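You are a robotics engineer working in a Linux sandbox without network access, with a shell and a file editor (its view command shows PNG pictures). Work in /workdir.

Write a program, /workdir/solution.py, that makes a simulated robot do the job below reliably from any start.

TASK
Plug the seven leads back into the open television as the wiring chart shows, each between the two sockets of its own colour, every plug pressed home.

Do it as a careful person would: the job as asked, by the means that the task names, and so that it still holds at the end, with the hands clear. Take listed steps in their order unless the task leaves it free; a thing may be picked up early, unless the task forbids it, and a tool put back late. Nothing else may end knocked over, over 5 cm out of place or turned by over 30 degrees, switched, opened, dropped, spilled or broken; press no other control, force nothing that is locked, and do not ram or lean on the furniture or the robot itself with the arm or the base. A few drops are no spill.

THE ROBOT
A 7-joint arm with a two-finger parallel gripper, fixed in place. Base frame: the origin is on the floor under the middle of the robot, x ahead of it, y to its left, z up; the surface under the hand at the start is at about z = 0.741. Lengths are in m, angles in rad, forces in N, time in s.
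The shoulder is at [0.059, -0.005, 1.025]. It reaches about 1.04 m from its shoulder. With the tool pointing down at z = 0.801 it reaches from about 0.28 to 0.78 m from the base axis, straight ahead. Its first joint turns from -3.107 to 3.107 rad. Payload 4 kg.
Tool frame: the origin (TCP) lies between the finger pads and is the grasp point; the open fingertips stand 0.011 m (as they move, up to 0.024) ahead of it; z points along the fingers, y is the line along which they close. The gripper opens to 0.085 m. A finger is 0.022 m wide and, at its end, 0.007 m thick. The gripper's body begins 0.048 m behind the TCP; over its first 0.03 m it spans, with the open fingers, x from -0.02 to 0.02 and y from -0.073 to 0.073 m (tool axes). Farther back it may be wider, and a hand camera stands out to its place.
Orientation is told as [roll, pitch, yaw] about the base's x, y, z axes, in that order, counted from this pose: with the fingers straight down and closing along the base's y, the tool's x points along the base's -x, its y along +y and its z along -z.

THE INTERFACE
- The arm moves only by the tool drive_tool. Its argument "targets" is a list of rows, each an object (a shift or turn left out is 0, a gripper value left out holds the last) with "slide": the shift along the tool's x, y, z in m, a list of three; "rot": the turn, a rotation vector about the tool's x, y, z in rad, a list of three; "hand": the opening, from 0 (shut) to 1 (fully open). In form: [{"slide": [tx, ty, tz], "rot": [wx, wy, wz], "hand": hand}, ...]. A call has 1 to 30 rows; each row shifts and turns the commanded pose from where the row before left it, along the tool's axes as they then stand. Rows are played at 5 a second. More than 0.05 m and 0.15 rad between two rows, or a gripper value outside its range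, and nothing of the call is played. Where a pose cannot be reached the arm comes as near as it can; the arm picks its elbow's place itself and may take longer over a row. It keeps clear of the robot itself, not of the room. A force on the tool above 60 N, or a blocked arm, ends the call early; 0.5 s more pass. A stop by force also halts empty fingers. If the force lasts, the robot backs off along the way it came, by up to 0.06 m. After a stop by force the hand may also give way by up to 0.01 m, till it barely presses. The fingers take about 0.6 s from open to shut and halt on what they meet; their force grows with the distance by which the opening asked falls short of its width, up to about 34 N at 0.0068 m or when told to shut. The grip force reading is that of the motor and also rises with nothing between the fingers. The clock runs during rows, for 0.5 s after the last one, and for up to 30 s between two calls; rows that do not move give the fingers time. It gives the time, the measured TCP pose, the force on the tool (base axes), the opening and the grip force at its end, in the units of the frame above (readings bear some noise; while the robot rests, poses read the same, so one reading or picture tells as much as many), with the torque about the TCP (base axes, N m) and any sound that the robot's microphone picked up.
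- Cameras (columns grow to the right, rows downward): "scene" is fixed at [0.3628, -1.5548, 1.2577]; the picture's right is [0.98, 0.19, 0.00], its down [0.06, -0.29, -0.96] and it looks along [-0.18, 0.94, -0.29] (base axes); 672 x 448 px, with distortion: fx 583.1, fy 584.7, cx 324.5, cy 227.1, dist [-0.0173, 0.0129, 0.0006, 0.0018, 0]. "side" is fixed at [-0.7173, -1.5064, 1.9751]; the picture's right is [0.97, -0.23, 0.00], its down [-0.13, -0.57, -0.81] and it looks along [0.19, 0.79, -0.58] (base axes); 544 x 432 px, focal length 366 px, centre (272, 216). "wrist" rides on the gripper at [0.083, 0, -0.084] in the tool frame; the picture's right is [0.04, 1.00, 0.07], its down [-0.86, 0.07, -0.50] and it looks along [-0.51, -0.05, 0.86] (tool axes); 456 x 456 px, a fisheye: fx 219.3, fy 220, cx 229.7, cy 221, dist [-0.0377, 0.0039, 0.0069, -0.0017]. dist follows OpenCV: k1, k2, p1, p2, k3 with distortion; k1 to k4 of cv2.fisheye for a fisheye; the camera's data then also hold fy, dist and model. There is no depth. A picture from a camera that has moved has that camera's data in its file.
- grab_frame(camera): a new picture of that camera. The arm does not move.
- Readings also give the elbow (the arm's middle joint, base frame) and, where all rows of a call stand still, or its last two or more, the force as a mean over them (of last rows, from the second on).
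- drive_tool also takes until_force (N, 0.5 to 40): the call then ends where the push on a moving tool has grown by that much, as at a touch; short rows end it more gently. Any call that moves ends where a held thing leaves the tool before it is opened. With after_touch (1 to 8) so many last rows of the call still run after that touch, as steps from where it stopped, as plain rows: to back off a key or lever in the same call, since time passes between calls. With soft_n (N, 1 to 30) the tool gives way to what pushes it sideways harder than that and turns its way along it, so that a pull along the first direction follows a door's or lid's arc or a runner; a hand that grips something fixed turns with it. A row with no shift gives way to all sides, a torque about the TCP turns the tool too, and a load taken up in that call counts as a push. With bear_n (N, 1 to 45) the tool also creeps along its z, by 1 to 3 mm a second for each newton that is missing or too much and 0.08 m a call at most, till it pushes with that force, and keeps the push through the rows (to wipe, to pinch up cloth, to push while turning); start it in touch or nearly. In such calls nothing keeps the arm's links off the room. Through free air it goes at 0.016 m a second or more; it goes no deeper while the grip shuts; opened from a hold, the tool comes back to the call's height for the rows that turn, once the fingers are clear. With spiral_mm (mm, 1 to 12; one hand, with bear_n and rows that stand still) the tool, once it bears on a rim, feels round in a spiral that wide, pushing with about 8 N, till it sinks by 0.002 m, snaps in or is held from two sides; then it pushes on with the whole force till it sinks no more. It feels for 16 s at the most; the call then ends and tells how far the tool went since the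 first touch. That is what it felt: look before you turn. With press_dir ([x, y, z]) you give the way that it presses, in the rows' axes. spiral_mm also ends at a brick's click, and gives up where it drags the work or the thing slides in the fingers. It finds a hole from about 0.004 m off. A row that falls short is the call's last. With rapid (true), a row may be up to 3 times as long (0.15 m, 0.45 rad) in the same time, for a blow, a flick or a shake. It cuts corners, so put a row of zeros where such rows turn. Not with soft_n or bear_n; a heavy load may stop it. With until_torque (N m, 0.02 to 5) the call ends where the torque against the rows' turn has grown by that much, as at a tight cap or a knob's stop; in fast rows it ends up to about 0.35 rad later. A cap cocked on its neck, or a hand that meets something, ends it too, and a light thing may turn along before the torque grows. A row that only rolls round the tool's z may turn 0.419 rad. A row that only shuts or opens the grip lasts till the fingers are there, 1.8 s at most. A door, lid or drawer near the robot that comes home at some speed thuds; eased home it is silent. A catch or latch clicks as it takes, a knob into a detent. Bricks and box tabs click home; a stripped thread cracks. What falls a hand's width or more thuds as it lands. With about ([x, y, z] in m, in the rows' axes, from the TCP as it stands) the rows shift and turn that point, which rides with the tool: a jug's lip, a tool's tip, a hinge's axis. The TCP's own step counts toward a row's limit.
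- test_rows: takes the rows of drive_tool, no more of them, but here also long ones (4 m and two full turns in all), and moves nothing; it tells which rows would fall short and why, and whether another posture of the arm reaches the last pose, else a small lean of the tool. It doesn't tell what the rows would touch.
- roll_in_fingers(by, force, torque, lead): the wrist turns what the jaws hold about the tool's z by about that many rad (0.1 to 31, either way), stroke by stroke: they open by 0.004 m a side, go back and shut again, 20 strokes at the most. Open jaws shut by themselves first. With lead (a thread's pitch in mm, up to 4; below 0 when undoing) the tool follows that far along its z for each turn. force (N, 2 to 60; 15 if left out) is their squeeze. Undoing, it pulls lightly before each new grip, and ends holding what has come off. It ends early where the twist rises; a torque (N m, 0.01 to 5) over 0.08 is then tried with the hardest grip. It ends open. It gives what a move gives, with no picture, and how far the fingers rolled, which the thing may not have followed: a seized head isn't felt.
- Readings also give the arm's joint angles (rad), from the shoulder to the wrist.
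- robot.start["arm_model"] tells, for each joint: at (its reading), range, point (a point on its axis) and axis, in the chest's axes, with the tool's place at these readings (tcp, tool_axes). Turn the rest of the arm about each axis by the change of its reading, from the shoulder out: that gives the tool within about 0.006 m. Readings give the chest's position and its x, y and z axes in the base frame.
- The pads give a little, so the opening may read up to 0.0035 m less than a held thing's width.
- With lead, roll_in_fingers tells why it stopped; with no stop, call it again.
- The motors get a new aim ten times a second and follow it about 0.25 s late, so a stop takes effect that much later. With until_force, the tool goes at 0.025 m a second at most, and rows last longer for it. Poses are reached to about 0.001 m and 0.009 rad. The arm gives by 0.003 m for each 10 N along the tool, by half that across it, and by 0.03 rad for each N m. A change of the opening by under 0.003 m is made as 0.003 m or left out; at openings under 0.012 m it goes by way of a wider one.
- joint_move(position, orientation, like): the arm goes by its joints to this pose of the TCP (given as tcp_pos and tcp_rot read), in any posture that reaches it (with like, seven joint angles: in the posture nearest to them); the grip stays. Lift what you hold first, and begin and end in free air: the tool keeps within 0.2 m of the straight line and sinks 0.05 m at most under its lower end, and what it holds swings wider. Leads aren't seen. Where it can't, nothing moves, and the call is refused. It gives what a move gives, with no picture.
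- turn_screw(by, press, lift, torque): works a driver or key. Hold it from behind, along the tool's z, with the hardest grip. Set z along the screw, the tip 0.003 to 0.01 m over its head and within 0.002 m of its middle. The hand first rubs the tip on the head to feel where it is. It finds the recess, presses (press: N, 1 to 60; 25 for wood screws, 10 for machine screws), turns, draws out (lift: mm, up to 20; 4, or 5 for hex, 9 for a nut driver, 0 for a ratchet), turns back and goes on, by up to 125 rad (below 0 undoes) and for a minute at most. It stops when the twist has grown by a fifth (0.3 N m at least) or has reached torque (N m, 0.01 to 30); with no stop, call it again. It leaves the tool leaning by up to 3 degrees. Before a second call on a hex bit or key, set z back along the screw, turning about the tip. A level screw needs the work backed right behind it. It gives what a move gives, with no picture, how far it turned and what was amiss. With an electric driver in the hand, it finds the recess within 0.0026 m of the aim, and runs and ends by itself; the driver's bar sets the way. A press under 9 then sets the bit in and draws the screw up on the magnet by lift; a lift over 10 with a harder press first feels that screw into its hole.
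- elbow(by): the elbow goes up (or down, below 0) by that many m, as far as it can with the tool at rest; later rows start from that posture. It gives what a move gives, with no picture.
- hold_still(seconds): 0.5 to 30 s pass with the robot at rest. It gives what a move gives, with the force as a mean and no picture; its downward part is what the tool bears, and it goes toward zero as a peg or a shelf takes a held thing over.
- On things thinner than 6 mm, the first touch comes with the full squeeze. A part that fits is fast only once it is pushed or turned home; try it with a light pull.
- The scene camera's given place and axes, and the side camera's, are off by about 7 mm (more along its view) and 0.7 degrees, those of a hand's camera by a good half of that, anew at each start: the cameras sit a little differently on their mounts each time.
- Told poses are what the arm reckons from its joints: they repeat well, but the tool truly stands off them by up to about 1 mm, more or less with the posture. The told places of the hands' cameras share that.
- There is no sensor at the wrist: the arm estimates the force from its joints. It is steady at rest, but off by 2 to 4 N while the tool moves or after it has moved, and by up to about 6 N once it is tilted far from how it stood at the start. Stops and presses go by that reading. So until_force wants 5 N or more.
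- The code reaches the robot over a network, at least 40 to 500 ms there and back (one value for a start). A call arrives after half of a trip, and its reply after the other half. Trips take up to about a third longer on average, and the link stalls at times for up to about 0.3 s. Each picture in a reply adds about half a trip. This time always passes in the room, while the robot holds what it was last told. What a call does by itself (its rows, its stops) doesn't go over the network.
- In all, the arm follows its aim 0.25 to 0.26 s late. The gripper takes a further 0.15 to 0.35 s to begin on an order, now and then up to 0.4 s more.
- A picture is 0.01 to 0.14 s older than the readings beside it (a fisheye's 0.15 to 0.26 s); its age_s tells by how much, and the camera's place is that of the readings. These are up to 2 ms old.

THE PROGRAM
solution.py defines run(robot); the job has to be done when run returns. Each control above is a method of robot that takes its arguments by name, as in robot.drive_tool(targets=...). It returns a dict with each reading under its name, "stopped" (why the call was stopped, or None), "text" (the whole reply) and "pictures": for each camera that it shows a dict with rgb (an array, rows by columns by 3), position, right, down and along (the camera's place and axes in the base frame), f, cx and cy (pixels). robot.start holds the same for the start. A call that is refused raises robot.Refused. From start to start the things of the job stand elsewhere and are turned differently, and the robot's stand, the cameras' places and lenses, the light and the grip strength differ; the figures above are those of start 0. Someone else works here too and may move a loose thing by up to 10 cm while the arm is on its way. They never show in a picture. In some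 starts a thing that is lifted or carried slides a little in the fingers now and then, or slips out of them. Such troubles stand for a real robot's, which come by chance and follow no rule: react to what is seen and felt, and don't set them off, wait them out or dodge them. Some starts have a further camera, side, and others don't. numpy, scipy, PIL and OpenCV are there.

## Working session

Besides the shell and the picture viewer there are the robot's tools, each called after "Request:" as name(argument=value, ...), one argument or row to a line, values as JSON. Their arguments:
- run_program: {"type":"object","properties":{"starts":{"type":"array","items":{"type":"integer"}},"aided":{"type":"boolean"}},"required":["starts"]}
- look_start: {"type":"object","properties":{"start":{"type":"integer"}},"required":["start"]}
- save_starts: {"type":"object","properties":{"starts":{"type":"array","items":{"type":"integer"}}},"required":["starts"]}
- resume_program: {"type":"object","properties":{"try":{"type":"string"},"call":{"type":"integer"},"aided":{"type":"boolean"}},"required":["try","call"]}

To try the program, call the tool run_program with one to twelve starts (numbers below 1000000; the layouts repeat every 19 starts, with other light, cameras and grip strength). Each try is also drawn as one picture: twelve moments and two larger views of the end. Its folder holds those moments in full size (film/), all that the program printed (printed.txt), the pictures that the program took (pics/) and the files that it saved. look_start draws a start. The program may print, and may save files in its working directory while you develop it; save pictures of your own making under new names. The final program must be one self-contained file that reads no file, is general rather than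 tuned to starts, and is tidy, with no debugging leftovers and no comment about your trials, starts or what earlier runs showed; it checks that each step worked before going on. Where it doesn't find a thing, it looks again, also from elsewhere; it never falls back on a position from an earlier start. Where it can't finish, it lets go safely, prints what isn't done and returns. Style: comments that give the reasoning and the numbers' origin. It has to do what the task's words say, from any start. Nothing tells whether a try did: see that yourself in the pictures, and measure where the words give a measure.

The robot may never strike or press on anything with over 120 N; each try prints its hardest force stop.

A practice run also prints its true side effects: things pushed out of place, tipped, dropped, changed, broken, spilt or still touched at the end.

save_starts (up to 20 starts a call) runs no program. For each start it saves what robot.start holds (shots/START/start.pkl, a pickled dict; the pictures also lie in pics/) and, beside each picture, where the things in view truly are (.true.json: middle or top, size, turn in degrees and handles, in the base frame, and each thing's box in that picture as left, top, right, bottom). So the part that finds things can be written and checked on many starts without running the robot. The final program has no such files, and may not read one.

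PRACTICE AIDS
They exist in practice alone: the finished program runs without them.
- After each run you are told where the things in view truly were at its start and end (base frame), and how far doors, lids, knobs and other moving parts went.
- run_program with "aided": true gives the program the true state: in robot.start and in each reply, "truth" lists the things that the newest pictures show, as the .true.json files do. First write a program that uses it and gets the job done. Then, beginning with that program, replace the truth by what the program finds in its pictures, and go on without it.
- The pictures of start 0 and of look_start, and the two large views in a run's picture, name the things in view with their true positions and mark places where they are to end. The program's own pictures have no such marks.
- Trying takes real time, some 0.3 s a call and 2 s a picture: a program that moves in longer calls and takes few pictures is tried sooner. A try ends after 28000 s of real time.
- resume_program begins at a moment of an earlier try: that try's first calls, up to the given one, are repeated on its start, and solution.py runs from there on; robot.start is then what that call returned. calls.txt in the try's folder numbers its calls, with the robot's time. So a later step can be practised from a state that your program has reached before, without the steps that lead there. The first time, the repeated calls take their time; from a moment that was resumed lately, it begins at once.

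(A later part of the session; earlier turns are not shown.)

```bash
cd /workdir && for d in runs/027_*; do echo "$d: $(grep -c '^==' $d/printed.txt) turns, $(grep -c snag $d/printed.txt) snags, $(grep -c 'lead:' $d/printed.txt) setbacks; $(grep -E 'All seven|Not plugged|Giving|Error' $d/printed.txt)"; done; grep -E '^==|lead:|   plan|snag|carry stop|slots|tv shift \[ *-?([0-9]{2}|[2-9])' runs/027_start112/printed.txt | sed -E 's/ +/ /g; s/ real.*//; s/stopped in row[^[]*//' | cut -c1-170 | head -75
```

```text
runs/027_start100: 16 turns, 3 snags, 2 setbacks; All seven leads are plugged in.
runs/027_start106: 16 turns, 0 snags, 1 setbacks; All seven leads are plugged in.
runs/027_start107: 15 turns, 2 snags, 1 setbacks; All seven leads are plugged in.
runs/027_start111: 14 turns, 2 snags, 0 setbacks; All seven leads are plugged in.
runs/027_start112: 42 turns, 3 snags, 13 setbacks; Not plugged in at both ends: green, red
runs/027_start113: 14 turns, 1 snags, 0 setbacks; All seven leads are plugged in.
runs/027_start114: 17 turns, 4 snags, 2 setbacks; All seven leads are plugged in.
runs/027_start115: 15 turns, 0 snags, 1 setbacks; All seven leads are plugged in.
runs/027_start116: 14 turns, 0 snags, 0 setbacks; All seven leads are plugged in.
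runs/027_start117: 15 turns, 2 snags, 0 setbacks; All seven leads are plugged in.
runs/027_start118: 42 turns, 0 snags, 29 setbacks; Not plugged in at both ends: brown
runs/027_start39: 15 turns, 1 snags, 1 setbacks; All seven leads are plugged in.
== green 0 t 76.7 pic 12 call 40
 plan 3.25 plug [ 88 452] socket [-25 -48] w 18 slant 30 g 1.85 tail 0 lean [ 0.5 -0. ] lying [ -71 -245] yaw -0.27 orbit None
== green 1 t 210.3 pic 20 call 91
 plan 3.49 plug [ -76 -239] socket [-98 35] w 18 slant 18 g 1.08 tail 0 lean [ 0.3 -0. ] lying None yaw 1.51 orbit -2.15
== yellow 0 t 292.4 pic 28 call 142
 plan 2.61 plug [ 218 -224] socket [ -25 -105] w 18 slant 36 g 2.38 tail 0 lean [ 0.6 -0. ] lying [ -87 -259] yaw -0.32 orbit None
== yellow 1 t 390.2 pic 36 call 193
 plan 6.02 plug [ -87 -260] socket [-98 -45] w 18 slant -45 g 2.54 tail 0 lean [0.7 0. ] lying None yaw -4.86 orbit -1.81
== red 0 t 486.3 pic 44 call 246
 plan 11.83 plug [-30 347] socket [30 62] w 18 slant 33 g 3.89 tail 0 lean [-0.5 -0. ] lying [ 76 245] yaw 0.28 orbit None
== red 1 t 591.4 pic 52 call 295
 plan 6.76 plug [ 61 254] socket [ 30 -48] w 18 slant 33 g 5.21 tail 0 lean [0.5 0. ] lying None yaw -1.52 orbit -2.99
 plan 15.38 plug [ 61 254] GROUND [ 52 -96] w 18 slant 32 g 5.21 tail 0 lean [-0.1 0.5] lying None yaw -1.53 orbit -0.0376
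red lead: its plug did not snap in
== red 1 t 858.8 pic 71 call 476
 plan 21.93 plug [ 63 -123] GROUND [ 41 213] w 4 slant 71 g 2.6 tail 0.074 lean [-0. -0.] lying None yaw 2.51 orbit 3.01
== red 1 t 978.2 pic 85 call 531
 plan 3.83 plug [ 55 251] socket [ 30 -48] w 18 slant 18 g 0.37 tail 0 lean [-0.3 0. ] lying None yaw -3.92 orbit -3.08
red lead: the fingers closed on nothing
== red 1 t 1037.7 pic 93 call 563
 plan 17.56 plug [ 45 239] GROUND [-35 129] w 4 slant -59 g 2.58 tail 0.074 lean [ 0.2 -0.2] lying None yaw 0.67 orbit 0.6
== red 1 t 1108.4 pic 98 call 590
 plan 7.53 plug [-13 132] socket [ 30 -48] w 18 slant 39 g 3.57 tail 0 lean [ 0.6 -0. ] lying None yaw 1.01 orbit 2.67
 plan 23.27 plug [-15 140] GROUND [ 19 -98] w 18 slant 54 g 3.57 tail 0 lean [0.2 0.6] lying None yaw -0.78 orbit 2.57
red lead: the pads did not close flat on its plug
== red 1 t 1247.5 pic 115 call 659
 plan 21.75 plug [ 31 -23] GROUND [ 52 -96] w 12 slant 93 g 1.48 tail 0 lean [ 0. -0.] lying None yaw -2.38 orbit 0.092
 carry stop [ 3.8 3.5 -1.6] 0.012 [-1.07 0.98 -1.3 1.71 1. 1.26 0.23]
 plan none
red lead: the lead was held back or lost on the way
== red 1 t 1319.9 pic 123 call 697
 plan 17.13 plug [26 0] GROUND [ 88 272] w 12 slant -92 g 0.0 tail 0 lean [0. 0.] lying None yaw 0.27 orbit 2.94
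 carry stop [ 0. -0.8 0. ] 0.012 [-0.36 0.86 -0.35 1.18 0.35 1.35 -2.24]
 plan none
red lead: the lead was held back or lost on the way
 tv shift [ 20.43 -25.38 0. ] -0.0805
slots {0: 5, 1: 6, 6: 6, 7: 6, 8: 7, 9: 6, 10: 6, 11: 6, 12: 3, 13: 6}
== red 0 t 1492.7 pic 149 call 792
 plan 15.64 plug [20 19] GROUND [-115 375] w 12 slant 90 g 2.0 tail 0 lean [ 0. -0.] lying [132 398] yaw 2.9 orbit None
== red 0 t 1665.4 pic 167 call 865
 plan 9.67 plug [ 81 421] socket [30 62] w 12 slant 48 g 2.64 tail 0 lean [-0. 0.7] lying [-16 245] yaw 2.6 orbit None
== blue 0 t 1774.0 pic 175 call 916
 plan 1.95 plug [ 185 -374] socket [112 -10] w 18 slant 27 g 1.95 tail 0 lean [-0.5 0. ] lying [ 189 -157] yaw 3.1 orbit None
== blue 1 t 1891.2 pic 183 call 969
 plan 7.84 plug [ 170 -186] socket [ 58 -100] w 18 slant 39 g 4.45 tail 0 lean [-0.6 -0. ] lying None yaw -1.19 orbit -0.93
== pink 0 t 1991.8 pic 191 call 1030
 plan 5.19 plug [-197 296] socket [ 50 152] w 18 slant 30 g 1.85 tail 0 lean [ 0.5 -0. ] lying [-12 306] yaw -3.18 orbit None
 snag [ 0.05 -0.67 -0.01] [ 0.4 -2.4 0.9] [0.11 0.15 0.08]
== pink 1 t 2126.1 pic 200 call 1095
 plan 3.47 plug [-14 309] socket [112 85] w 18 slant 24 g 0.79 tail 0 lean [-0.4 0. ] lying None yaw -4.44 orbit -2.84
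== brown 0 t 2275.3 pic 217 call 1178
 plan 4.68 plug [-113 281] socket [-98 192] w 18 slant 39 g 2.38 tail 0 lean [ 0.6 -0. ] lying [-143 352] yaw -3.01 orbit None
== brown 1 t 2393.8 pic 225 call 1235
 plan 15.45 plug [-259 183] GROUND [-100 309] w 4 slant -49 g 4.04 tail 0.094 lean [ 0. -0.4] lying None yaw -1.74 orbit -1.64
== brown 1 t 2473.1 pic 232 call 1273
 plan 3.35 plug [-107 385] socket [-12 152] w 18 slant 18 g 0.47 tail 0 lean [-0.3 0. ] lying None yaw -4.6 orbit -2.07
 plan 4.45 plug [-108 382] socket [-12 152] w 18 slant 33 g 0.47 tail 0 lean [-0.6 -0. ] lying None yaw -4.57 orbit -2.07
== white 0 t 2580.3 pic 240 call 1335
 plan 0.85 plug [ 226 -303] socket [ 30 -155] w 18 slant 27 g 1.95 tail 0 lean [ 0.5 -0. ] lying [ -47 -302] yaw -0.0551 orbit None
== white 1 t 2688.7 pic 248 call 1396
 plan 2.36 plug [ -31 -324] socket [ -75 -193] w 18 slant 33 g 1.82 tail 0 lean [-0.5 -0. ] lying None yaw -1.84 orbit -0.81
slots {7: 6}
== red 1 t 2832.5 pic 264 call 1474
 plan 18.31 plug [ 30 179] GROUND [ 26 280] w 12 slant -86 g 1.81 tail 0 lean [0.1 0.3] lying None yaw -0.24 orbit 0.0118
== red 1 t 2892.3 pic 270 call 1503
 plan 25.36 plug [ -1 235] GROUND [-61 141] w 4 slant -79 g 1.26 tail 0.044 lean [ 0. -0.] lying None yaw 0.94 orbit 0.51
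slots {7: 6, 13: 6}
== red 1 t 2986.2 pic 283 call 1556
 plan 8.63 plug [-54 171] socket [ 30 -48] w 18 slant 36 g 1.85 tail 0 lean [-0.6 0. ] lying None yaw 1.11 orbit 2.47
 carry stop [ 1.4 2.4 -1.9] 0.018 [-0.96 1.27 -1.71 1.82 1.06 1.49 0.95]
 plan none
red lead: the lead was held back or lost on the way
== red 1 t 3112.9 pic 299 call 1623
 plan 8.23 plug [-49 181] socket [ 30 -48] w 18 slant 24 g 1.16 tail 0 lean [ 0.4 -0. ] lying None yaw -1.98 orbit 2.52
 carry stop [-0.2 3. -1.4] 0.0184 [-1.04 0.6 -1. 1.96 0.66 0.82 0.24]
```

```bash
cd /workdir && ls && wc -l src/*.py && grep -E '^==|lead:|   plan|snag|carry stop|slots|tv shift \[ *-?([0-9]{2}|[2-9])' runs/027_start118/printed.txt | sed -E 's/ +/ /g; s/ real.*//; s/stopped in row[^[]*//' | cut -c1-170 | head -90
```

```text
__pycache__
ba.py
base.py
build.py
core.py
d.py
dev.py
e1.py
e2.py
e3.py
e4.py
e5.py
e6.py
e7.py
ed.py
ld.sh
lg.sh
lint.py
ls.sh
mkx.py
mkx2.py
mont.py
pics
pl.py
pp.py
pr.py
rf.py
rs.sh
runs
shots
solution.py
src
src_v1
src_v2
src_v3
src_v4
src_v5
src_v6
start0
t1.py
t10.py
t11.py
t12.py
t13.py
t14.py
t15.py
t16.py
t17.py
t18.py
t19.py
t2.py
t20.py
t21.py
t22.py
t23.py
t24.py
t25.py
t26.py
t27.py
t28.py
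t29.py
t3.py
t30.py
t31.py
t32.py
t33.py
t34.py
t35.py
t36.py
t37.py
t38.py
t39.py
t4.py
t40.py
t41.py
t42.py
t43.py
t44.py
t45.py
t46.py
t47.py
t48.py
t49.py
t5.py
t50.py
t51.py
t52.py
t53.py
t54.py
t55.py
t56.py
t57.py
t58.py
t59.py
t6.py
t7.py
t8.py
t9.py
v
   229 src/p1_model.py
   279 src/p2_scene.py
   582 src/p3_plugs.py
   221 src/p4_arm.py
   624 src/p5_plan.py
   271 src/p6_job.py
   405 src/p7_job.py
    51 src/wrap.py
    16 src/x1.py
    19 src/x2.py
     3 src/x3.py
    19 src/x36.py
  2719 total
== green 0 t 80.6 pic 12 call 44
 plan 15.41 plug [ -4 265] GROUND [-60 270] w 12 slant -83 g 1.0 tail 0 lean [-0. 0.] lying [188 270] yaw 0.51 orbit None
 carry stop [ 0.1 -0.6 -1.6] 0.018 [ 0.06 0.57 -0.06 1.81 0.05 0.76 -0.81]
 plan none
brown lead: the lead was held back or lost on the way
== green 0 t 158.1 pic 18 call 73
 tv shift [-13.28 7.97 0. ] 0.0589
 plan 12.04 plug [ 12 248] GROUND [-31 264] w 12 slant 78 g 0.59 tail 0 lean [-0. 0.] lying [216 250] yaw 0.85 orbit None
 carry stop [ 2.3 -0.4 -3. ] 0.012 [-0.64 0.95 -1.28 1.79 0.98 1.2 0.92]
 plan none
brown lead: the lead was held back or lost on the way
== green 0 t 286.8 pic 34 call 140
 tv shift [-3.23 1.59 0. ] 0.0132
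 plan 11.66 plug [ 5 241] GROUND [-23 283] w 12 slant -85 g 0.0 tail 0 lean [-0. 0.] lying [224 265] yaw 1.28 orbit None
 carry stop [ 2.3 -0.6 -1.8] 0.012 [-0.69 0.98 -1.44 1.76 -2.14 -1.36 0.77]
 plan none
brown lead: the lead was held back or lost on the way
== green 0 t 425.1 pic 50 call 205
 tv shift [-2.42 1.5 0. ] 0.0172
 plan 4.78 plug [-30 406] socket [-25 -48] w 18 slant 39 g 3.03 tail 0 lean [ 0.6 -0. ] lying [ -71 -245] yaw -3.05 orbit None
== green 1 t 641.1 pic 68 call 310
 plan 4.37 plug [ -85 -233] socket [-98 35] w 18 slant -45 g 3.01 tail 0 lean [ 0.7 -0. ] lying None yaw -4.74 orbit -2.1
== yellow 0 t 730.4 pic 77 call 367
 plan 3.01 plug [ 221 -298] socket [ -25 -105] w 18 slant 27 g 2.33 tail 0 lean [-0.5 0. ] lying [ 37 -259] yaw 3.12 orbit None
== yellow 1 t 904.9 pic 86 call 483
 plan 4.41 plug [ 22 -279] socket [-98 -45] w 18 slant -45 g 2.41 tail 0 lean [ 0.7 -0. ] lying None yaw -4.52 orbit -2.56
 plan none
 plan 10.02 plug [ 22 -281] GROUND [ 3 -304] w 18 slant -55 g 2.41 tail 0 lean [-0.1 0.5] lying None yaw 0.38 orbit -0.16
yellow lead: its plug sits badly in the fingers
== yellow 1 t 982.0 pic 94 call 519
 plan 4.65 plug [ 9 -265] socket [-98 -45] w 18 slant -45 g 2.32 tail 0 lean [ 0.7 -0. ] lying None yaw -4.47 orbit -2.5
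== red 0 t 1082.5 pic 102 call 586
 plan 6.03 plug [188 263] socket [ 30 -48] w 18 slant 36 g 2.73 tail 0 lean [0.6 0. ] lying [ -16 -245] yaw 0.28 orbit None
== red 1 t 1196.2 pic 110 call 654
 plan 14.7 plug [ 1 -234] GROUND [ 74 106] w 12 slant -71 g 1.71 tail 0 lean [0.2 0.1] lying None yaw 2.54 orbit 3.02
== red 1 t 1270.7 pic 116 call 686
 plan 3.34 plug [85 2] socket [30 62] w 18 slant 36 g 1.67 tail 0 lean [ 0.6 -0. ] lying None yaw -1.31 orbit 0.79
red lead: the arm did not get over its plug
== red 1 t 1302.4 pic 124 call 712
 plan 4.03 plug [85 2] socket [30 62] w 18 slant 36 g 2.09 tail 0 lean [ 0.6 -0. ] lying None yaw -1.3 orbit 0.81
== blue 0 t 1409.3 pic 132 call 784
 tv shift [-2.22 0.01 0. ] 0.0019
 plan 3.89 plug [ 89 -385] socket [ 58 -100] w 18 slant 27 g 2.33 tail 0 lean [ 0.5 -0. ] lying [ -3 -254] yaw -0.15 orbit None
== blue 1 t 1498.0 pic 141 call 836
 plan 4.2 plug [ -23 -268] socket [112 -10] w 18 slant 30 g 1.58 tail 0 lean [-0.5 -0. ] lying None yaw 4.64 orbit 3.11
== pink 0 t 1594.7 pic 149 call 895
 plan 3.65 plug [ 6 342] socket [112 85] w 18 slant -45 g 3.32 tail 0 lean [-0.7 0. ] lying [167 244] yaw 0.0651 orbit None
== pink 1 t 1702.2 pic 157 call 960
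 plan 1.15 plug [186 235] socket [ 50 152] w 18 slant 18 g 0.79 tail 0 lean [-0.3 0. ] lying None yaw 1.45 orbit 1.25
 plan 2.12 plug [190 246] socket [ 50 152] w 18 slant 24 g 0.79 tail 0 lean [ 0.4 -0. ] lying None yaw -1.56 orbit 1.23
== brown 0 t 1815.0 pic 168 call 1054
 plan 6.83 plug [ 1 235] GROUND [-12 322] w 12 slant 110 g 1.08 tail 0 lean [-0.3 0.1] lying [235 300] yaw 1.14 orbit None
 carry stop [ 0.8 -1.9 -2.5] 0.012 [-0.46 0.72 -1.09 1.78 0.86 1.26 0.64]
 plan none
brown lead: the lead was held back or lost on the way
== brown 0 t 1884.1 pic 174 call 1085
 tv shift [-5.55 2.99 0. ] 0.0211
 plan 6.88 plug [ 5 235] GROUND [ 2 339] w 12 slant -91 g 1.48 tail 0 lean [-0. 0.] lying [249 312] yaw 1.09 orbit None
 carry stop [-0.6 -0.2 -2.5] 0.012 [-0.52 0.43 -0.79 1.83 0.35 1.02 -1.94]
 plan none
brown lead: the lead was held back or lost on the way
== brown 0 t 2028.0 pic 192 call 1154
 tv shift [-9.15 5.26 0. ] 0.0413
 plan 7.51 plug [ 19 234] GROUND [ 22 313] w 12 slant -114 g 1.48 tail 0 lean [-0.4 0.1] lying [267 276] yaw 0.86 orbit None
 carry stop [ 3.2 6. -3.6] 0.012 [-0.87 0.72 -1.15 1.95 0.78 1. -2.25]
 plan none
brown lead: the lead was held back or lost on the way
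== brown 0 t 2170.3 pic 209 call 1222
 tv shift [-2.69 -5.74 0. ] 0.0117
 plan 4.09 plug [ 15 237] GROUND [ 35 358] w 12 slant -116 g 0.73 tail 0 lean [-0.4 0.1] lying [280 318] yaw 0.95 orbit None
 carry stop [ 3.1 0.1 -6.8] 0.018 [-0.67 0.5 -1.04 1.84 0.5 1.08 -1.92]
 plan none
brown lead: the lead was held back or lost on the way
== brown 0 t 2299.5 pic 224 call 1282
 tv shift [-8.66 5.18 0. ] 0.0373
 plan 6.02 plug [ 23 236] GROUND [ 57 351] w 12 slant -130 g 1.83 tail 0 lean [-0.6 0.2] lying [300 302] yaw 0.59 orbit None
 carry stop [ 2. -1.3 -4. ] 0.018 [-0.66 0.69 -1.4 1.93 -2.25 -1.27 1.06]
 plan none
brown lead: the lead was held back or lost on the way
== brown 0 t 2443.9 pic 239 call 1346
 plan 2.69 plug [ 11 237] GROUND [ 53 332] w 12 slant 100 g 0.96 tail 0 lean [-0.3 0.2] lying [296 283] yaw 0.91 orbit None
 carry stop [ 1.1 -0.6 -7.8] 0.012 [-0.6 0.61 -1.24 1.96 0.81 1.18 0.8 ]
 plan none
brown lead: the lead was held back or lost on the way
== brown 0 t 2582.6 pic 253 call 1403
 tv shift [-15.27 7.46 0. ] 0.058
brown lead: its plug is not where it was expected
== brown 0 t 2678.2 pic 269 call 1455
 plan 3.58 plug [ -1 256] GROUND [102 378] w 12 slant 47 g 0.0 tail 0 lean [ 0.2 -0.1] lying [342 315] yaw 1.63 orbit None
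 carry stop [ 1.1 -1.7 -1.9] 0.0 [ 1.23 0.92 1.96 2.12 2.31 -1.51 -0.76]
```

```bash
cd /workdir && cat src/p7_job.py
```

```text
# ---------------------------------------------------------------------------
# Pressing a plug home
# ---------------------------------------------------------------------------

# Arm and grip together give about this much for each newton, downward and sideways.
GIVE_DOWN, GIVE_ASIDE = 0.45 * MM, 0.2 * MM


class Insertion:
    """Feels for a slot with the held plug and presses it in until it snaps.

    The plug is lifted between tries: dragged over the socket, it would pivot in the fingers.
    """

    def __init__(self, arm, home, held):
        self.arm, self.home, self.down = arm, home, home.R[:, 0]
        # The hand's pose that has the plug's tip in the slot's mouth.
        self.top = (home * held.inverse()).shifted(-TIP_LENGTH * self.down)
        self.unloaded = arm.force
        arm.sounds = ''

    @property
    def snapped(self):
        return 'snap' in self.arm.sounds

    @property
    def depth(self):
        return (self.arm.pose.p - self.top.p) @ self.down

    @property
    def load(self):
        return (self.unloaded - self.arm.force) @ self.down

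    def slide(self, by):
        """Shifts the arm's aim, which under load lies ahead of where the hand is."""
        return self.arm.drive([{'slide': (by @ self.arm.pose.R).tolist()}])

    def touch(self, aim):
        """Sets the plug down with about 7 N, by aiming 3 mm too deep."""
        self.arm.follow([aim.shifted(-0.007 * self.down), aim.shifted(-0.003 * self.down)], 0.1)
        self.unloaded = self.arm.force
        self.arm.follow([aim.shifted(0.003 * self.down)], 0.07)

    def lift(self):
        self.slide(-(max(self.load, 0) * GIVE_DOWN + max(self.depth, 0) + 0.006) * self.down)

    def find_level(self):
        """Feels the socket's top beside the slot: pictures tell a held plug's length least well."""
        self.top = self.top.shifted(-0.003 * self.down)
        for _ in range(6):
            self.touch(self.top.shifted(0.006 * self.home.R[:, 2]))
            depth = self.depth
            self.top = self.top.shifted(depth * self.down)
            DBG('   level', depth * 1e3, self.arm.force - self.unloaded)
            if depth < 1.5 * MM:
                self.lift()
            if abs(depth) < 1.0 * MM:
                return
        raise Setback('its socket is not to be felt')

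    def rock(self):
        """Rocks the plug by 5 degrees each way about the slot's mouth, to free it if wedged."""
        here, mouth = self.arm.pose, self.home.out((BODY_HALF[0], 0, 0))
        spins = [turn(angle * here.R[:, 1]) for angle in (0, 0.04, 0.085, 0, -0.085, -0.04, 0)]
        self.arm.drive(as_rows([Pose(mouth + R @ (here.p - mouth), R @ here.R) for R in spins]))

    def push(self):
        """Pushes harder, 4 N at a time, for as long as the plug gives way. Returns the load.

        A slot resists like a spring, with up to 45 N at 4 mm, and then takes the plug in.
        """
        start, rocked = self.arm.pose.p, False
        for step in range(16):
            DBG('    push', (self.arm.pose.p - self.top.p) @ self.home.R * 1e3, (self.arm.force - self.unloaded) @ self.home.R, self.snapped)
            if self.load > (14 if self.snapped else 48) or self.depth > TIP_LENGTH + 1.5 * MM:
                break
            due = min(0.2 + 0.3 * step, 3) * MM
            if not self.snapped and (MM < self.depth < due and not rocked
                                     or self.load > 27 and self.depth > 2.5 * MM):
                self.rock()
                rocked = True
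            if not self.snapped and self.depth < due:
                break
            # Giving way to the sideways force lets the slot centre the plug. Beyond the 1.5 mm
            # that its mouth can guide, that would only tip the plug in the fingers.
            aside = np.clip(self.arm.force - self.unloaded + self.load * self.down, -8, 8)
            guided = np.linalg.norm(np.cross(self.arm.pose.p - start, self.down)) < 1.5 * MM
            if not self.slide(0.002 * self.down + 0.7 * guided * GIVE_ASIDE * aside):
                break
        return self.load

    def push_afresh(self, width):
        """Half way in, a plug stands by itself. A fresh grip, higher up, takes out any wedging."""
        self.slide(-max(self.load, 0) * GIVE_DOWN * self.down)
        self.arm.grip(width + 0.008)
        self.slide((0.003 - self.depth) * self.down)
        self.arm.grip(0)
        self.slide(0.003 * self.down)
        self.push()

    def attempt(self, width, doubt):
        """Tries the likeliest places for the slot; whether the plug snapped in."""
        DBGS('press', top=self.top, home=self.home)
        self.find_level()
        # The aim is least sure in the direction of the lean, which the camera looks along.
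        pads = unit(self.top.R[:, 1] - (self.top.R[:, 1] @ self.down) * self.down)
        grid = plane_grid(7 * MM, 5 * MM, 0.25 * MM)
        chance = np.exp(-np.hypot(grid[..., 0] / 1.2, grid[..., 1] / 0.7) / MM / np.sqrt(doubt))
        offsets = grid @ np.array([np.cross(pads, self.down), pads, self.down])
        for _ in range(12):
            self.touch(self.top.shifted(offsets.reshape(-1, 3)[cv2.blur(chance, (9, 9)).argmax()]))
            tried = self.arm.pose.p - self.top.p - self.depth * self.down
            DBG('   feel', tried @ self.home.R * 1e3, self.depth * 1e3)
            load = self.push()
            if not self.snapped and self.depth > 4 * MM:
                self.push_afresh(width)
            DBGS('pushed', pose=self.arm.pose, snapped=self.snapped, top=self.top)
            if self.snapped:
                self.slide(-max(self.load, 0) * GIVE_DOWN * self.down)
                return True
            # After a hard or a deep push the plug may sit differently in the fingers.
            shaken = load > 20 or self.depth > 2.5 * MM
            self.top = self.top.shifted(0.3 * self.depth * self.down)
            self.lift()
            if shaken:
                break
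            chance /= 1 + (1.4 * MM / (np.linalg.norm(offsets - tried, axis=-1) + 0.2 * MM)) ** 6
        return False


# ---------------------------------------------------------------------------
# The job
# ---------------------------------------------------------------------------

class Job:
    def __init__(self, robot):
        self.arm = Arm(robot)
        self.scout = Scout(self.arm)
        self.trail = []         # the hand's way since it last took hold of something
        self.turns_left = 42    # three for each plug; beyond that, more turns only add tangles

    @property
    def room(self):
        return self.scout.room

    def prepare(self, planner):
        """Looks closely at a lead's plugs, until the best plan is for one that has been seen."""
        lead, inspected = planner.lead, []
        if not lead.loose:
            lead.mirages = []
            raise Setback('it is not to be seen')
        while True:
            unseen = [plug for plug in lead.loose if plug not in inspected]
            plan = planner.plan() if inspected or len(unseen) > 1 else None
            if plan and plan.grasp.plug in inspected:
                return plan
            if not unseen:
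                lead.moved()
                raise Setback('there is no way to take its plug')
            inspected.append(self.scout.inspect(lead, plan.grasp.plug if plan else unseen[0]))

    def lower_onto(self, lead, grasp):
        """Lowers the open hand round a plug, and returns where the plug then is.

        The hand's back may press on the cord and shift the plug, so it is watched on the way.
        """
        arm, plug, tool = self.arm, grasp.plug, grasp.tool
        for height in (0.02, 0, 0, 0):
            arm.follow([tool.shifted(height * UP)], 0.3, 8)
            misfit, seen = track_plug(self.scout.look(), lead.paint, self.room.tv, plug)
            DBG('   near', height, misfit, (seen.p - plug.p) * 1e3, DBGypr(self.room.tv.inverse() * seen), bool(arm.state['stopped']), (arm.pose.p - tool.p) * 1e3, DBGT(lead.name, seen))
            DBGS('near', name=lead.name, guess=plug, plug=seen, h=height, seated=list(lead.seated))
            if misfit > 0.8:
                raise Setback('its plug went out of sight')
            plug = seen
            spin = turn(rotvec(shortest_turn(grasp.plug.R[:, 0], plug.R[:, 0])) * UP)
            tool = Pose(plug.p + spin @ (grasp.tool.p - grasp.plug.p), spin @ grasp.tool.R)
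            tool.p[2] = grasp.tool.p[2]
            if height:
                arm.follow([tool.shifted(height * UP)], 0.3)
            elif np.all(np.array(arm.pose.gap(tool)) < (2 * MM, 0.12)):
                break
        return plug

    def take(self, lead, grasp):
        """Takes hold of a plug or its cord. Returns the grasp as it came out."""
        arm = self.arm
        if grasp.tail:
            # A cord on the ground is only caught by fingertips that bear on the ground.
            arm.follow([grasp.tool.shifted(-0.002 * UP)], 0.3, 8)
        else:
            plug = self.lower_onto(lead, grasp)
            grasp = grasp._replace(plug=plug, held=arm.pose.inverse() * plug)
        arm.grip(0)
        DBG('   width', arm.opening, 'wanted', grasp.width, arm.force)
        DBGS('took', view=grasp.tail and arm.look() and 0)
        if not arm.holds:
            raise Setback('the fingers closed on nothing')
        self.trail = [arm.pose]
        return grasp._replace(tool=arm.pose)

    def firm_up(self, lead, grasp):
        """Makes sure that the pads lie flat on a pair of faces, and looks how the plug sits."""
        widths = 2 * BODY_HALF[1:]
        if np.abs(self.arm.opening - widths).min() > MM:
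            self.arm.drive([{}] * 10)       # a skewed plug may need a moment to turn flat
        off = np.abs(self.arm.opening - widths)
        if off.min() > 1.5 * MM:
            raise Setback('the pads did not close flat on its plug')
        faces = off.argmin()
        grasp = grasp._replace(held=squared_up(grasp.held, 1 + faces), width=widths[faces])
        return self.look_in_hand(lead, grasp, 1, 0)

    def look_in_hand(self, lead, grasp, doubt, noise):
        """The grasp with the plug's pose looked at anew, if it has slid by more than 'noise'."""
        if abs(self.arm.opening - grasp.width) > 2.5 * MM:
            raise Setback('its plug slipped in the fingers')
        seen = fit_held(self.arm.look(), lead.paint, grasp.held, doubt)
        DBG('   held', grasp.held.into(seen.p) * 1e3, np.degrees(rotvec(grasp.held.R.T @ seen.R)), self.arm.opening, DBGT(lead.name, self.arm.pose * seen))
        DBGS('held', name=lead.name, guess=grasp.held, seen=seen)
        return grasp._replace(held=seen) if grasp.held.gap(seen)[0] > noise else grasp

    def carry(self, plan, held):
        """Takes the held plug to just over its place, ready to stop if the lead is caught."""
        arm = self.arm
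        # The television starts to slide at about 12 N; a corner of it weighs 17 N.
        guards = (32 if plan.pinned else 15, None, 18)
        for path, guard in zip(plan.route(arm.pose, held, plan.home), guards):
            self.trail += in_steps([arm.pose] + path, 0.02, 0.06)
            if path and not arm.follow(path, 0.4, guard):
                DBG('   carry stop', arm.state['stopped'], arm.force, arm.opening, arm.joints)
                raise Setback('the lead was held back or lost on the way')
            if plan.pinned:
                self.scout.level_tv()

    def lay_down(self, lead, plan, held):
        self.carry(plan, held)
        self.arm.follow([plan.home * held.inverse()], 0.3, 6)
        # It has been laid as well as can be, so from there even a poor plan is worth a try.
        lead.misses, lead.detour = lead.misses + 1, 1.5 * DETOUR
        lead.moved(filter(None, (plan.home.nudged([plan.grasp.tail, 0, 0, 0, 0, 0]), plan.lying)))

    def plug_in(self, planner, plan, grasp):
        """Brings the held plug to a socket and presses it home."""
        lead = planner.lead
        distance, angle = grasp.held.gap(plan.grasp.held)
        if distance > 0.004 or angle > 0.15:
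            plan = planner.plan_on(planner.to_sockets([grasp]))
            DBGP(plan, self.room.tv)
            if plan is None:
                raise Setback('its plug sits badly in the fingers')
        lead.moved()
        self.carry(plan, grasp.held)
        for doubt in (1, 3, 4):
            self.arm.follow([(plan.home * grasp.held.inverse()).shifted(HOVER * UP)], 0.3)
            # Seen from the cord's side, a plug stands out poorly against its socket.
            noise = 1.5 * MM if grasp.held.R[0, 0] > 0 else 3 * MM
            grasp = self.look_in_hand(lead, grasp, doubt, noise / doubt)
            if Insertion(self.arm, plan.home, grasp.held).attempt(grasp.width, doubt):
                lead.seated.append(plan.socket)
                lead.moved([plan.lying] if plan.lying else [])
                lead.misses, lead.detour, lead.mirages = 0, DETOUR, []
                return
        raise Setback('its plug did not snap in')

    def put_aside(self, planner, grasp):
        """Lays a plug that cannot go on where it is easy to take again, or else where it was."""
        arm, lead = self.arm, planner.lead
        plan = arm.holds and not arm.state['stopped'] and planner.plan_on(
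            planner.to_ground([grasp._replace(tool=arm.pose)]))
        lead.moved()
        DBGP(plan or None, self.room.tv)
        with contextlib.suppress(Setback):
            if plan:
                self.lay_down(lead, plan, grasp.held)
        if arm.holds and not lead.loose:
            reached = np.argmin([np.dot(pose.gap(arm.pose), (1, 0.2)) for pose in self.trail])
            arm.follow([pose.shifted(0.01 * UP) for pose in self.trail[reached::-1]], 0.4, 30)
            if arm.pose.gap(self.trail[0])[0] < 0.02:
                arm.follow(self.trail[:1], 0.3, 6)

    def ways_up(self, lead):
        """Paths from here up to travelling height, each of which sheds a cord in another way."""
        room, low = self.room, self.arm.pose
        top, across = room.above(low), unit(np.cross(UP, low.R[:, 1]))
        cord_side = np.sign(low.into(room.tv.out(SOCKETS[lead.sockets]))[:, 1].sum())

        def turned(sway, yaw):
            """Coming upright drops a cord that lies on a finger; turning unwinds one."""
            R = turn(yaw * UP) @ top.R
            return [Pose(low.toward(top, 0.35).p + sway * lean_of(low), R), Pose(top.p, R)]

        def dipped(side):
            """A finger's knuckle holds a cord like a barb, until it is dipped by 30 degrees."""
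            pose = Pose(low.p + 0.01 * UP, turn(0.5 * side * across) @ low.R)
            lacking = max(0.003 - min(room.hand_clearance(pose, self.arm.opening)), 0)
            return [pose.shifted(lacking * UP), Pose(top.p, pose.R)]

        return [turned(0.02, 0), dipped(cord_side), turned(0, 1.5), turned(0, -1.5),
                turned(-0.08, 0), dipped(-cord_side), turned(0, 3), turned(0, -3)]

    def let_go(self, lead):
        """Opens the fingers and draws them out of the cords.

        The hand backs out along its lean and then rises. Wherever it feels a pull, it goes back
        and tries another way.
        """
        arm, room = self.arm, self.room
        arm.grip(max(arm.opening, 0.012) + 0.01)
        for out, up in ((0.03, 0.01), (0.03, 0.022), (0.02, 0.03), (0.01, 0.035)):
            low = arm.pose.shifted(out * lean_of(arm.pose) + up * UP)
            clear = min(room.hand_clearance(low, arm.opening)) > 0.004
            if clear and arm.margin_from_here([low], room) > 0:
                break
        arm.follow([low], 0.5, 10)
        low = arm.pose
        # 8 N is just over the force reading's error. A second round opens wider and pulls harder.
        rounds = ((None, 8), (0.045, 12))
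        for (opening, guard), path in itertools.product(rounds, self.ways_up(lead)):
            if room.passable([low] + path) and arm.margin_from_here(path, room) > -0.05:
                if opening:
                    arm.grip(opening)
                arm.follow(path, 0.5, guard)
                if not arm.state['stopped']:
                    break
                DBG('   snag', rotvec(path[0].R @ low.R.T) @ room.tv.R, arm.force, self.room.tv.into(arm.pose.p))
                DBGS('snag', view=arm.look() and 0)
                arm.follow([low], 0.5)
        arm.rise(room)

    def take_turn(self, planner):
        """Takes one loose plug of a lead to its socket, or to a better place to take it from."""
        lead, leads = planner.lead, self.scout.leads
        plan = self.prepare(planner)
        DBGP(plan, self.room.tv)
        DBGS('state', tv=self.room.tv, leads={x.name: (list(x.seated), list(x.loose), x.misses) for x in self.scout.leads}, cords={x.name: x.cord and list(x.cord) for x in self.scout.leads})
        # If taking it from here fails, laying it elsewhere becomes the better bet.
        lead.detour *= 0.7
        self.arm.grip(plan.grasp.opening)
        self.room.furnish(leads)
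        if not self.arm.get_ready(path_of(plan), self.room):
            raise Setback('the arm did not get over its plug')
        self.room.furnish(leads, lead, lead.loose)
        touching = [other for other in leads if other is not lead and np.linalg.norm(
            lead.course[:, None] - other.course, axis=-1).min(initial=1) < 0.015]
        grasp = None
        try:
            grasp = self.take(lead, plan.grasp)
            lead.loose.remove(plan.grasp.plug)
            if plan.socket is None:
                self.lay_down(lead, plan, grasp.held)
            else:
                grasp = self.firm_up(lead, grasp)
                self.plug_in(planner, plan, grasp)
        except Setback:
            if grasp:
                self.put_aside(planner, grasp)
            raise
        finally:
            self.let_go(lead)
            for other in touching:
                other.moved()

    def wire_lead(self, wanted):
        """Works on a lead for up to ten turns, clearing the television of stray leads first."""
        for _ in range(10):
            if wanted.done or not self.turns_left:
                break
            self.turns_left -= 1
            DBG('==', wanted.name, len(wanted.seated), 't', self.arm.state['time_s'], DBGN())
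            self.scout.follow_tv()
            self.scout.search()
            lead = self.scout.stray() or wanted
            planner = Planner(self.arm, self.room, self.scout.leads, lead, lead is not wanted)
            try:
                self.take_turn(planner)
            except (Setback, np.linalg.LinAlgError) as setback:     # a fit to nothing is singular
                print(f'{lead.name} lead: {setback}')
                lead.misses += 1
            if 'pop' in self.arm.sounds:
                self.arm.sounds = ''
                self.scout.check_sockets()

    def wire(self):
        """Gives each lead its turns, then checks all sockets; three times round at the most."""
        for _ in range(3):
            for lead in self.scout.leads:
                self.wire_lead(lead)
            self.scout.check_sockets()
            if all(lead.done for lead in self.scout.leads) or not self.turns_left:
                break


def run(robot):
    """Does the job, and says what is left undone if it cannot finish."""
    job = Job(robot)
    try:
        job.scout.survey()
        job.wire()
    except (Setback, robot.Refused) as trouble:
        print(f'Giving up: {trouble}')
    done = [lead.name for lead in job.scout.leads if lead.done]
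    missing = [name for name in COLOURS if name not in done]
    print(f'Not plugged in at both ends: {", ".join(missing)}' if missing
          else 'All seven leads are plugged in.')
```

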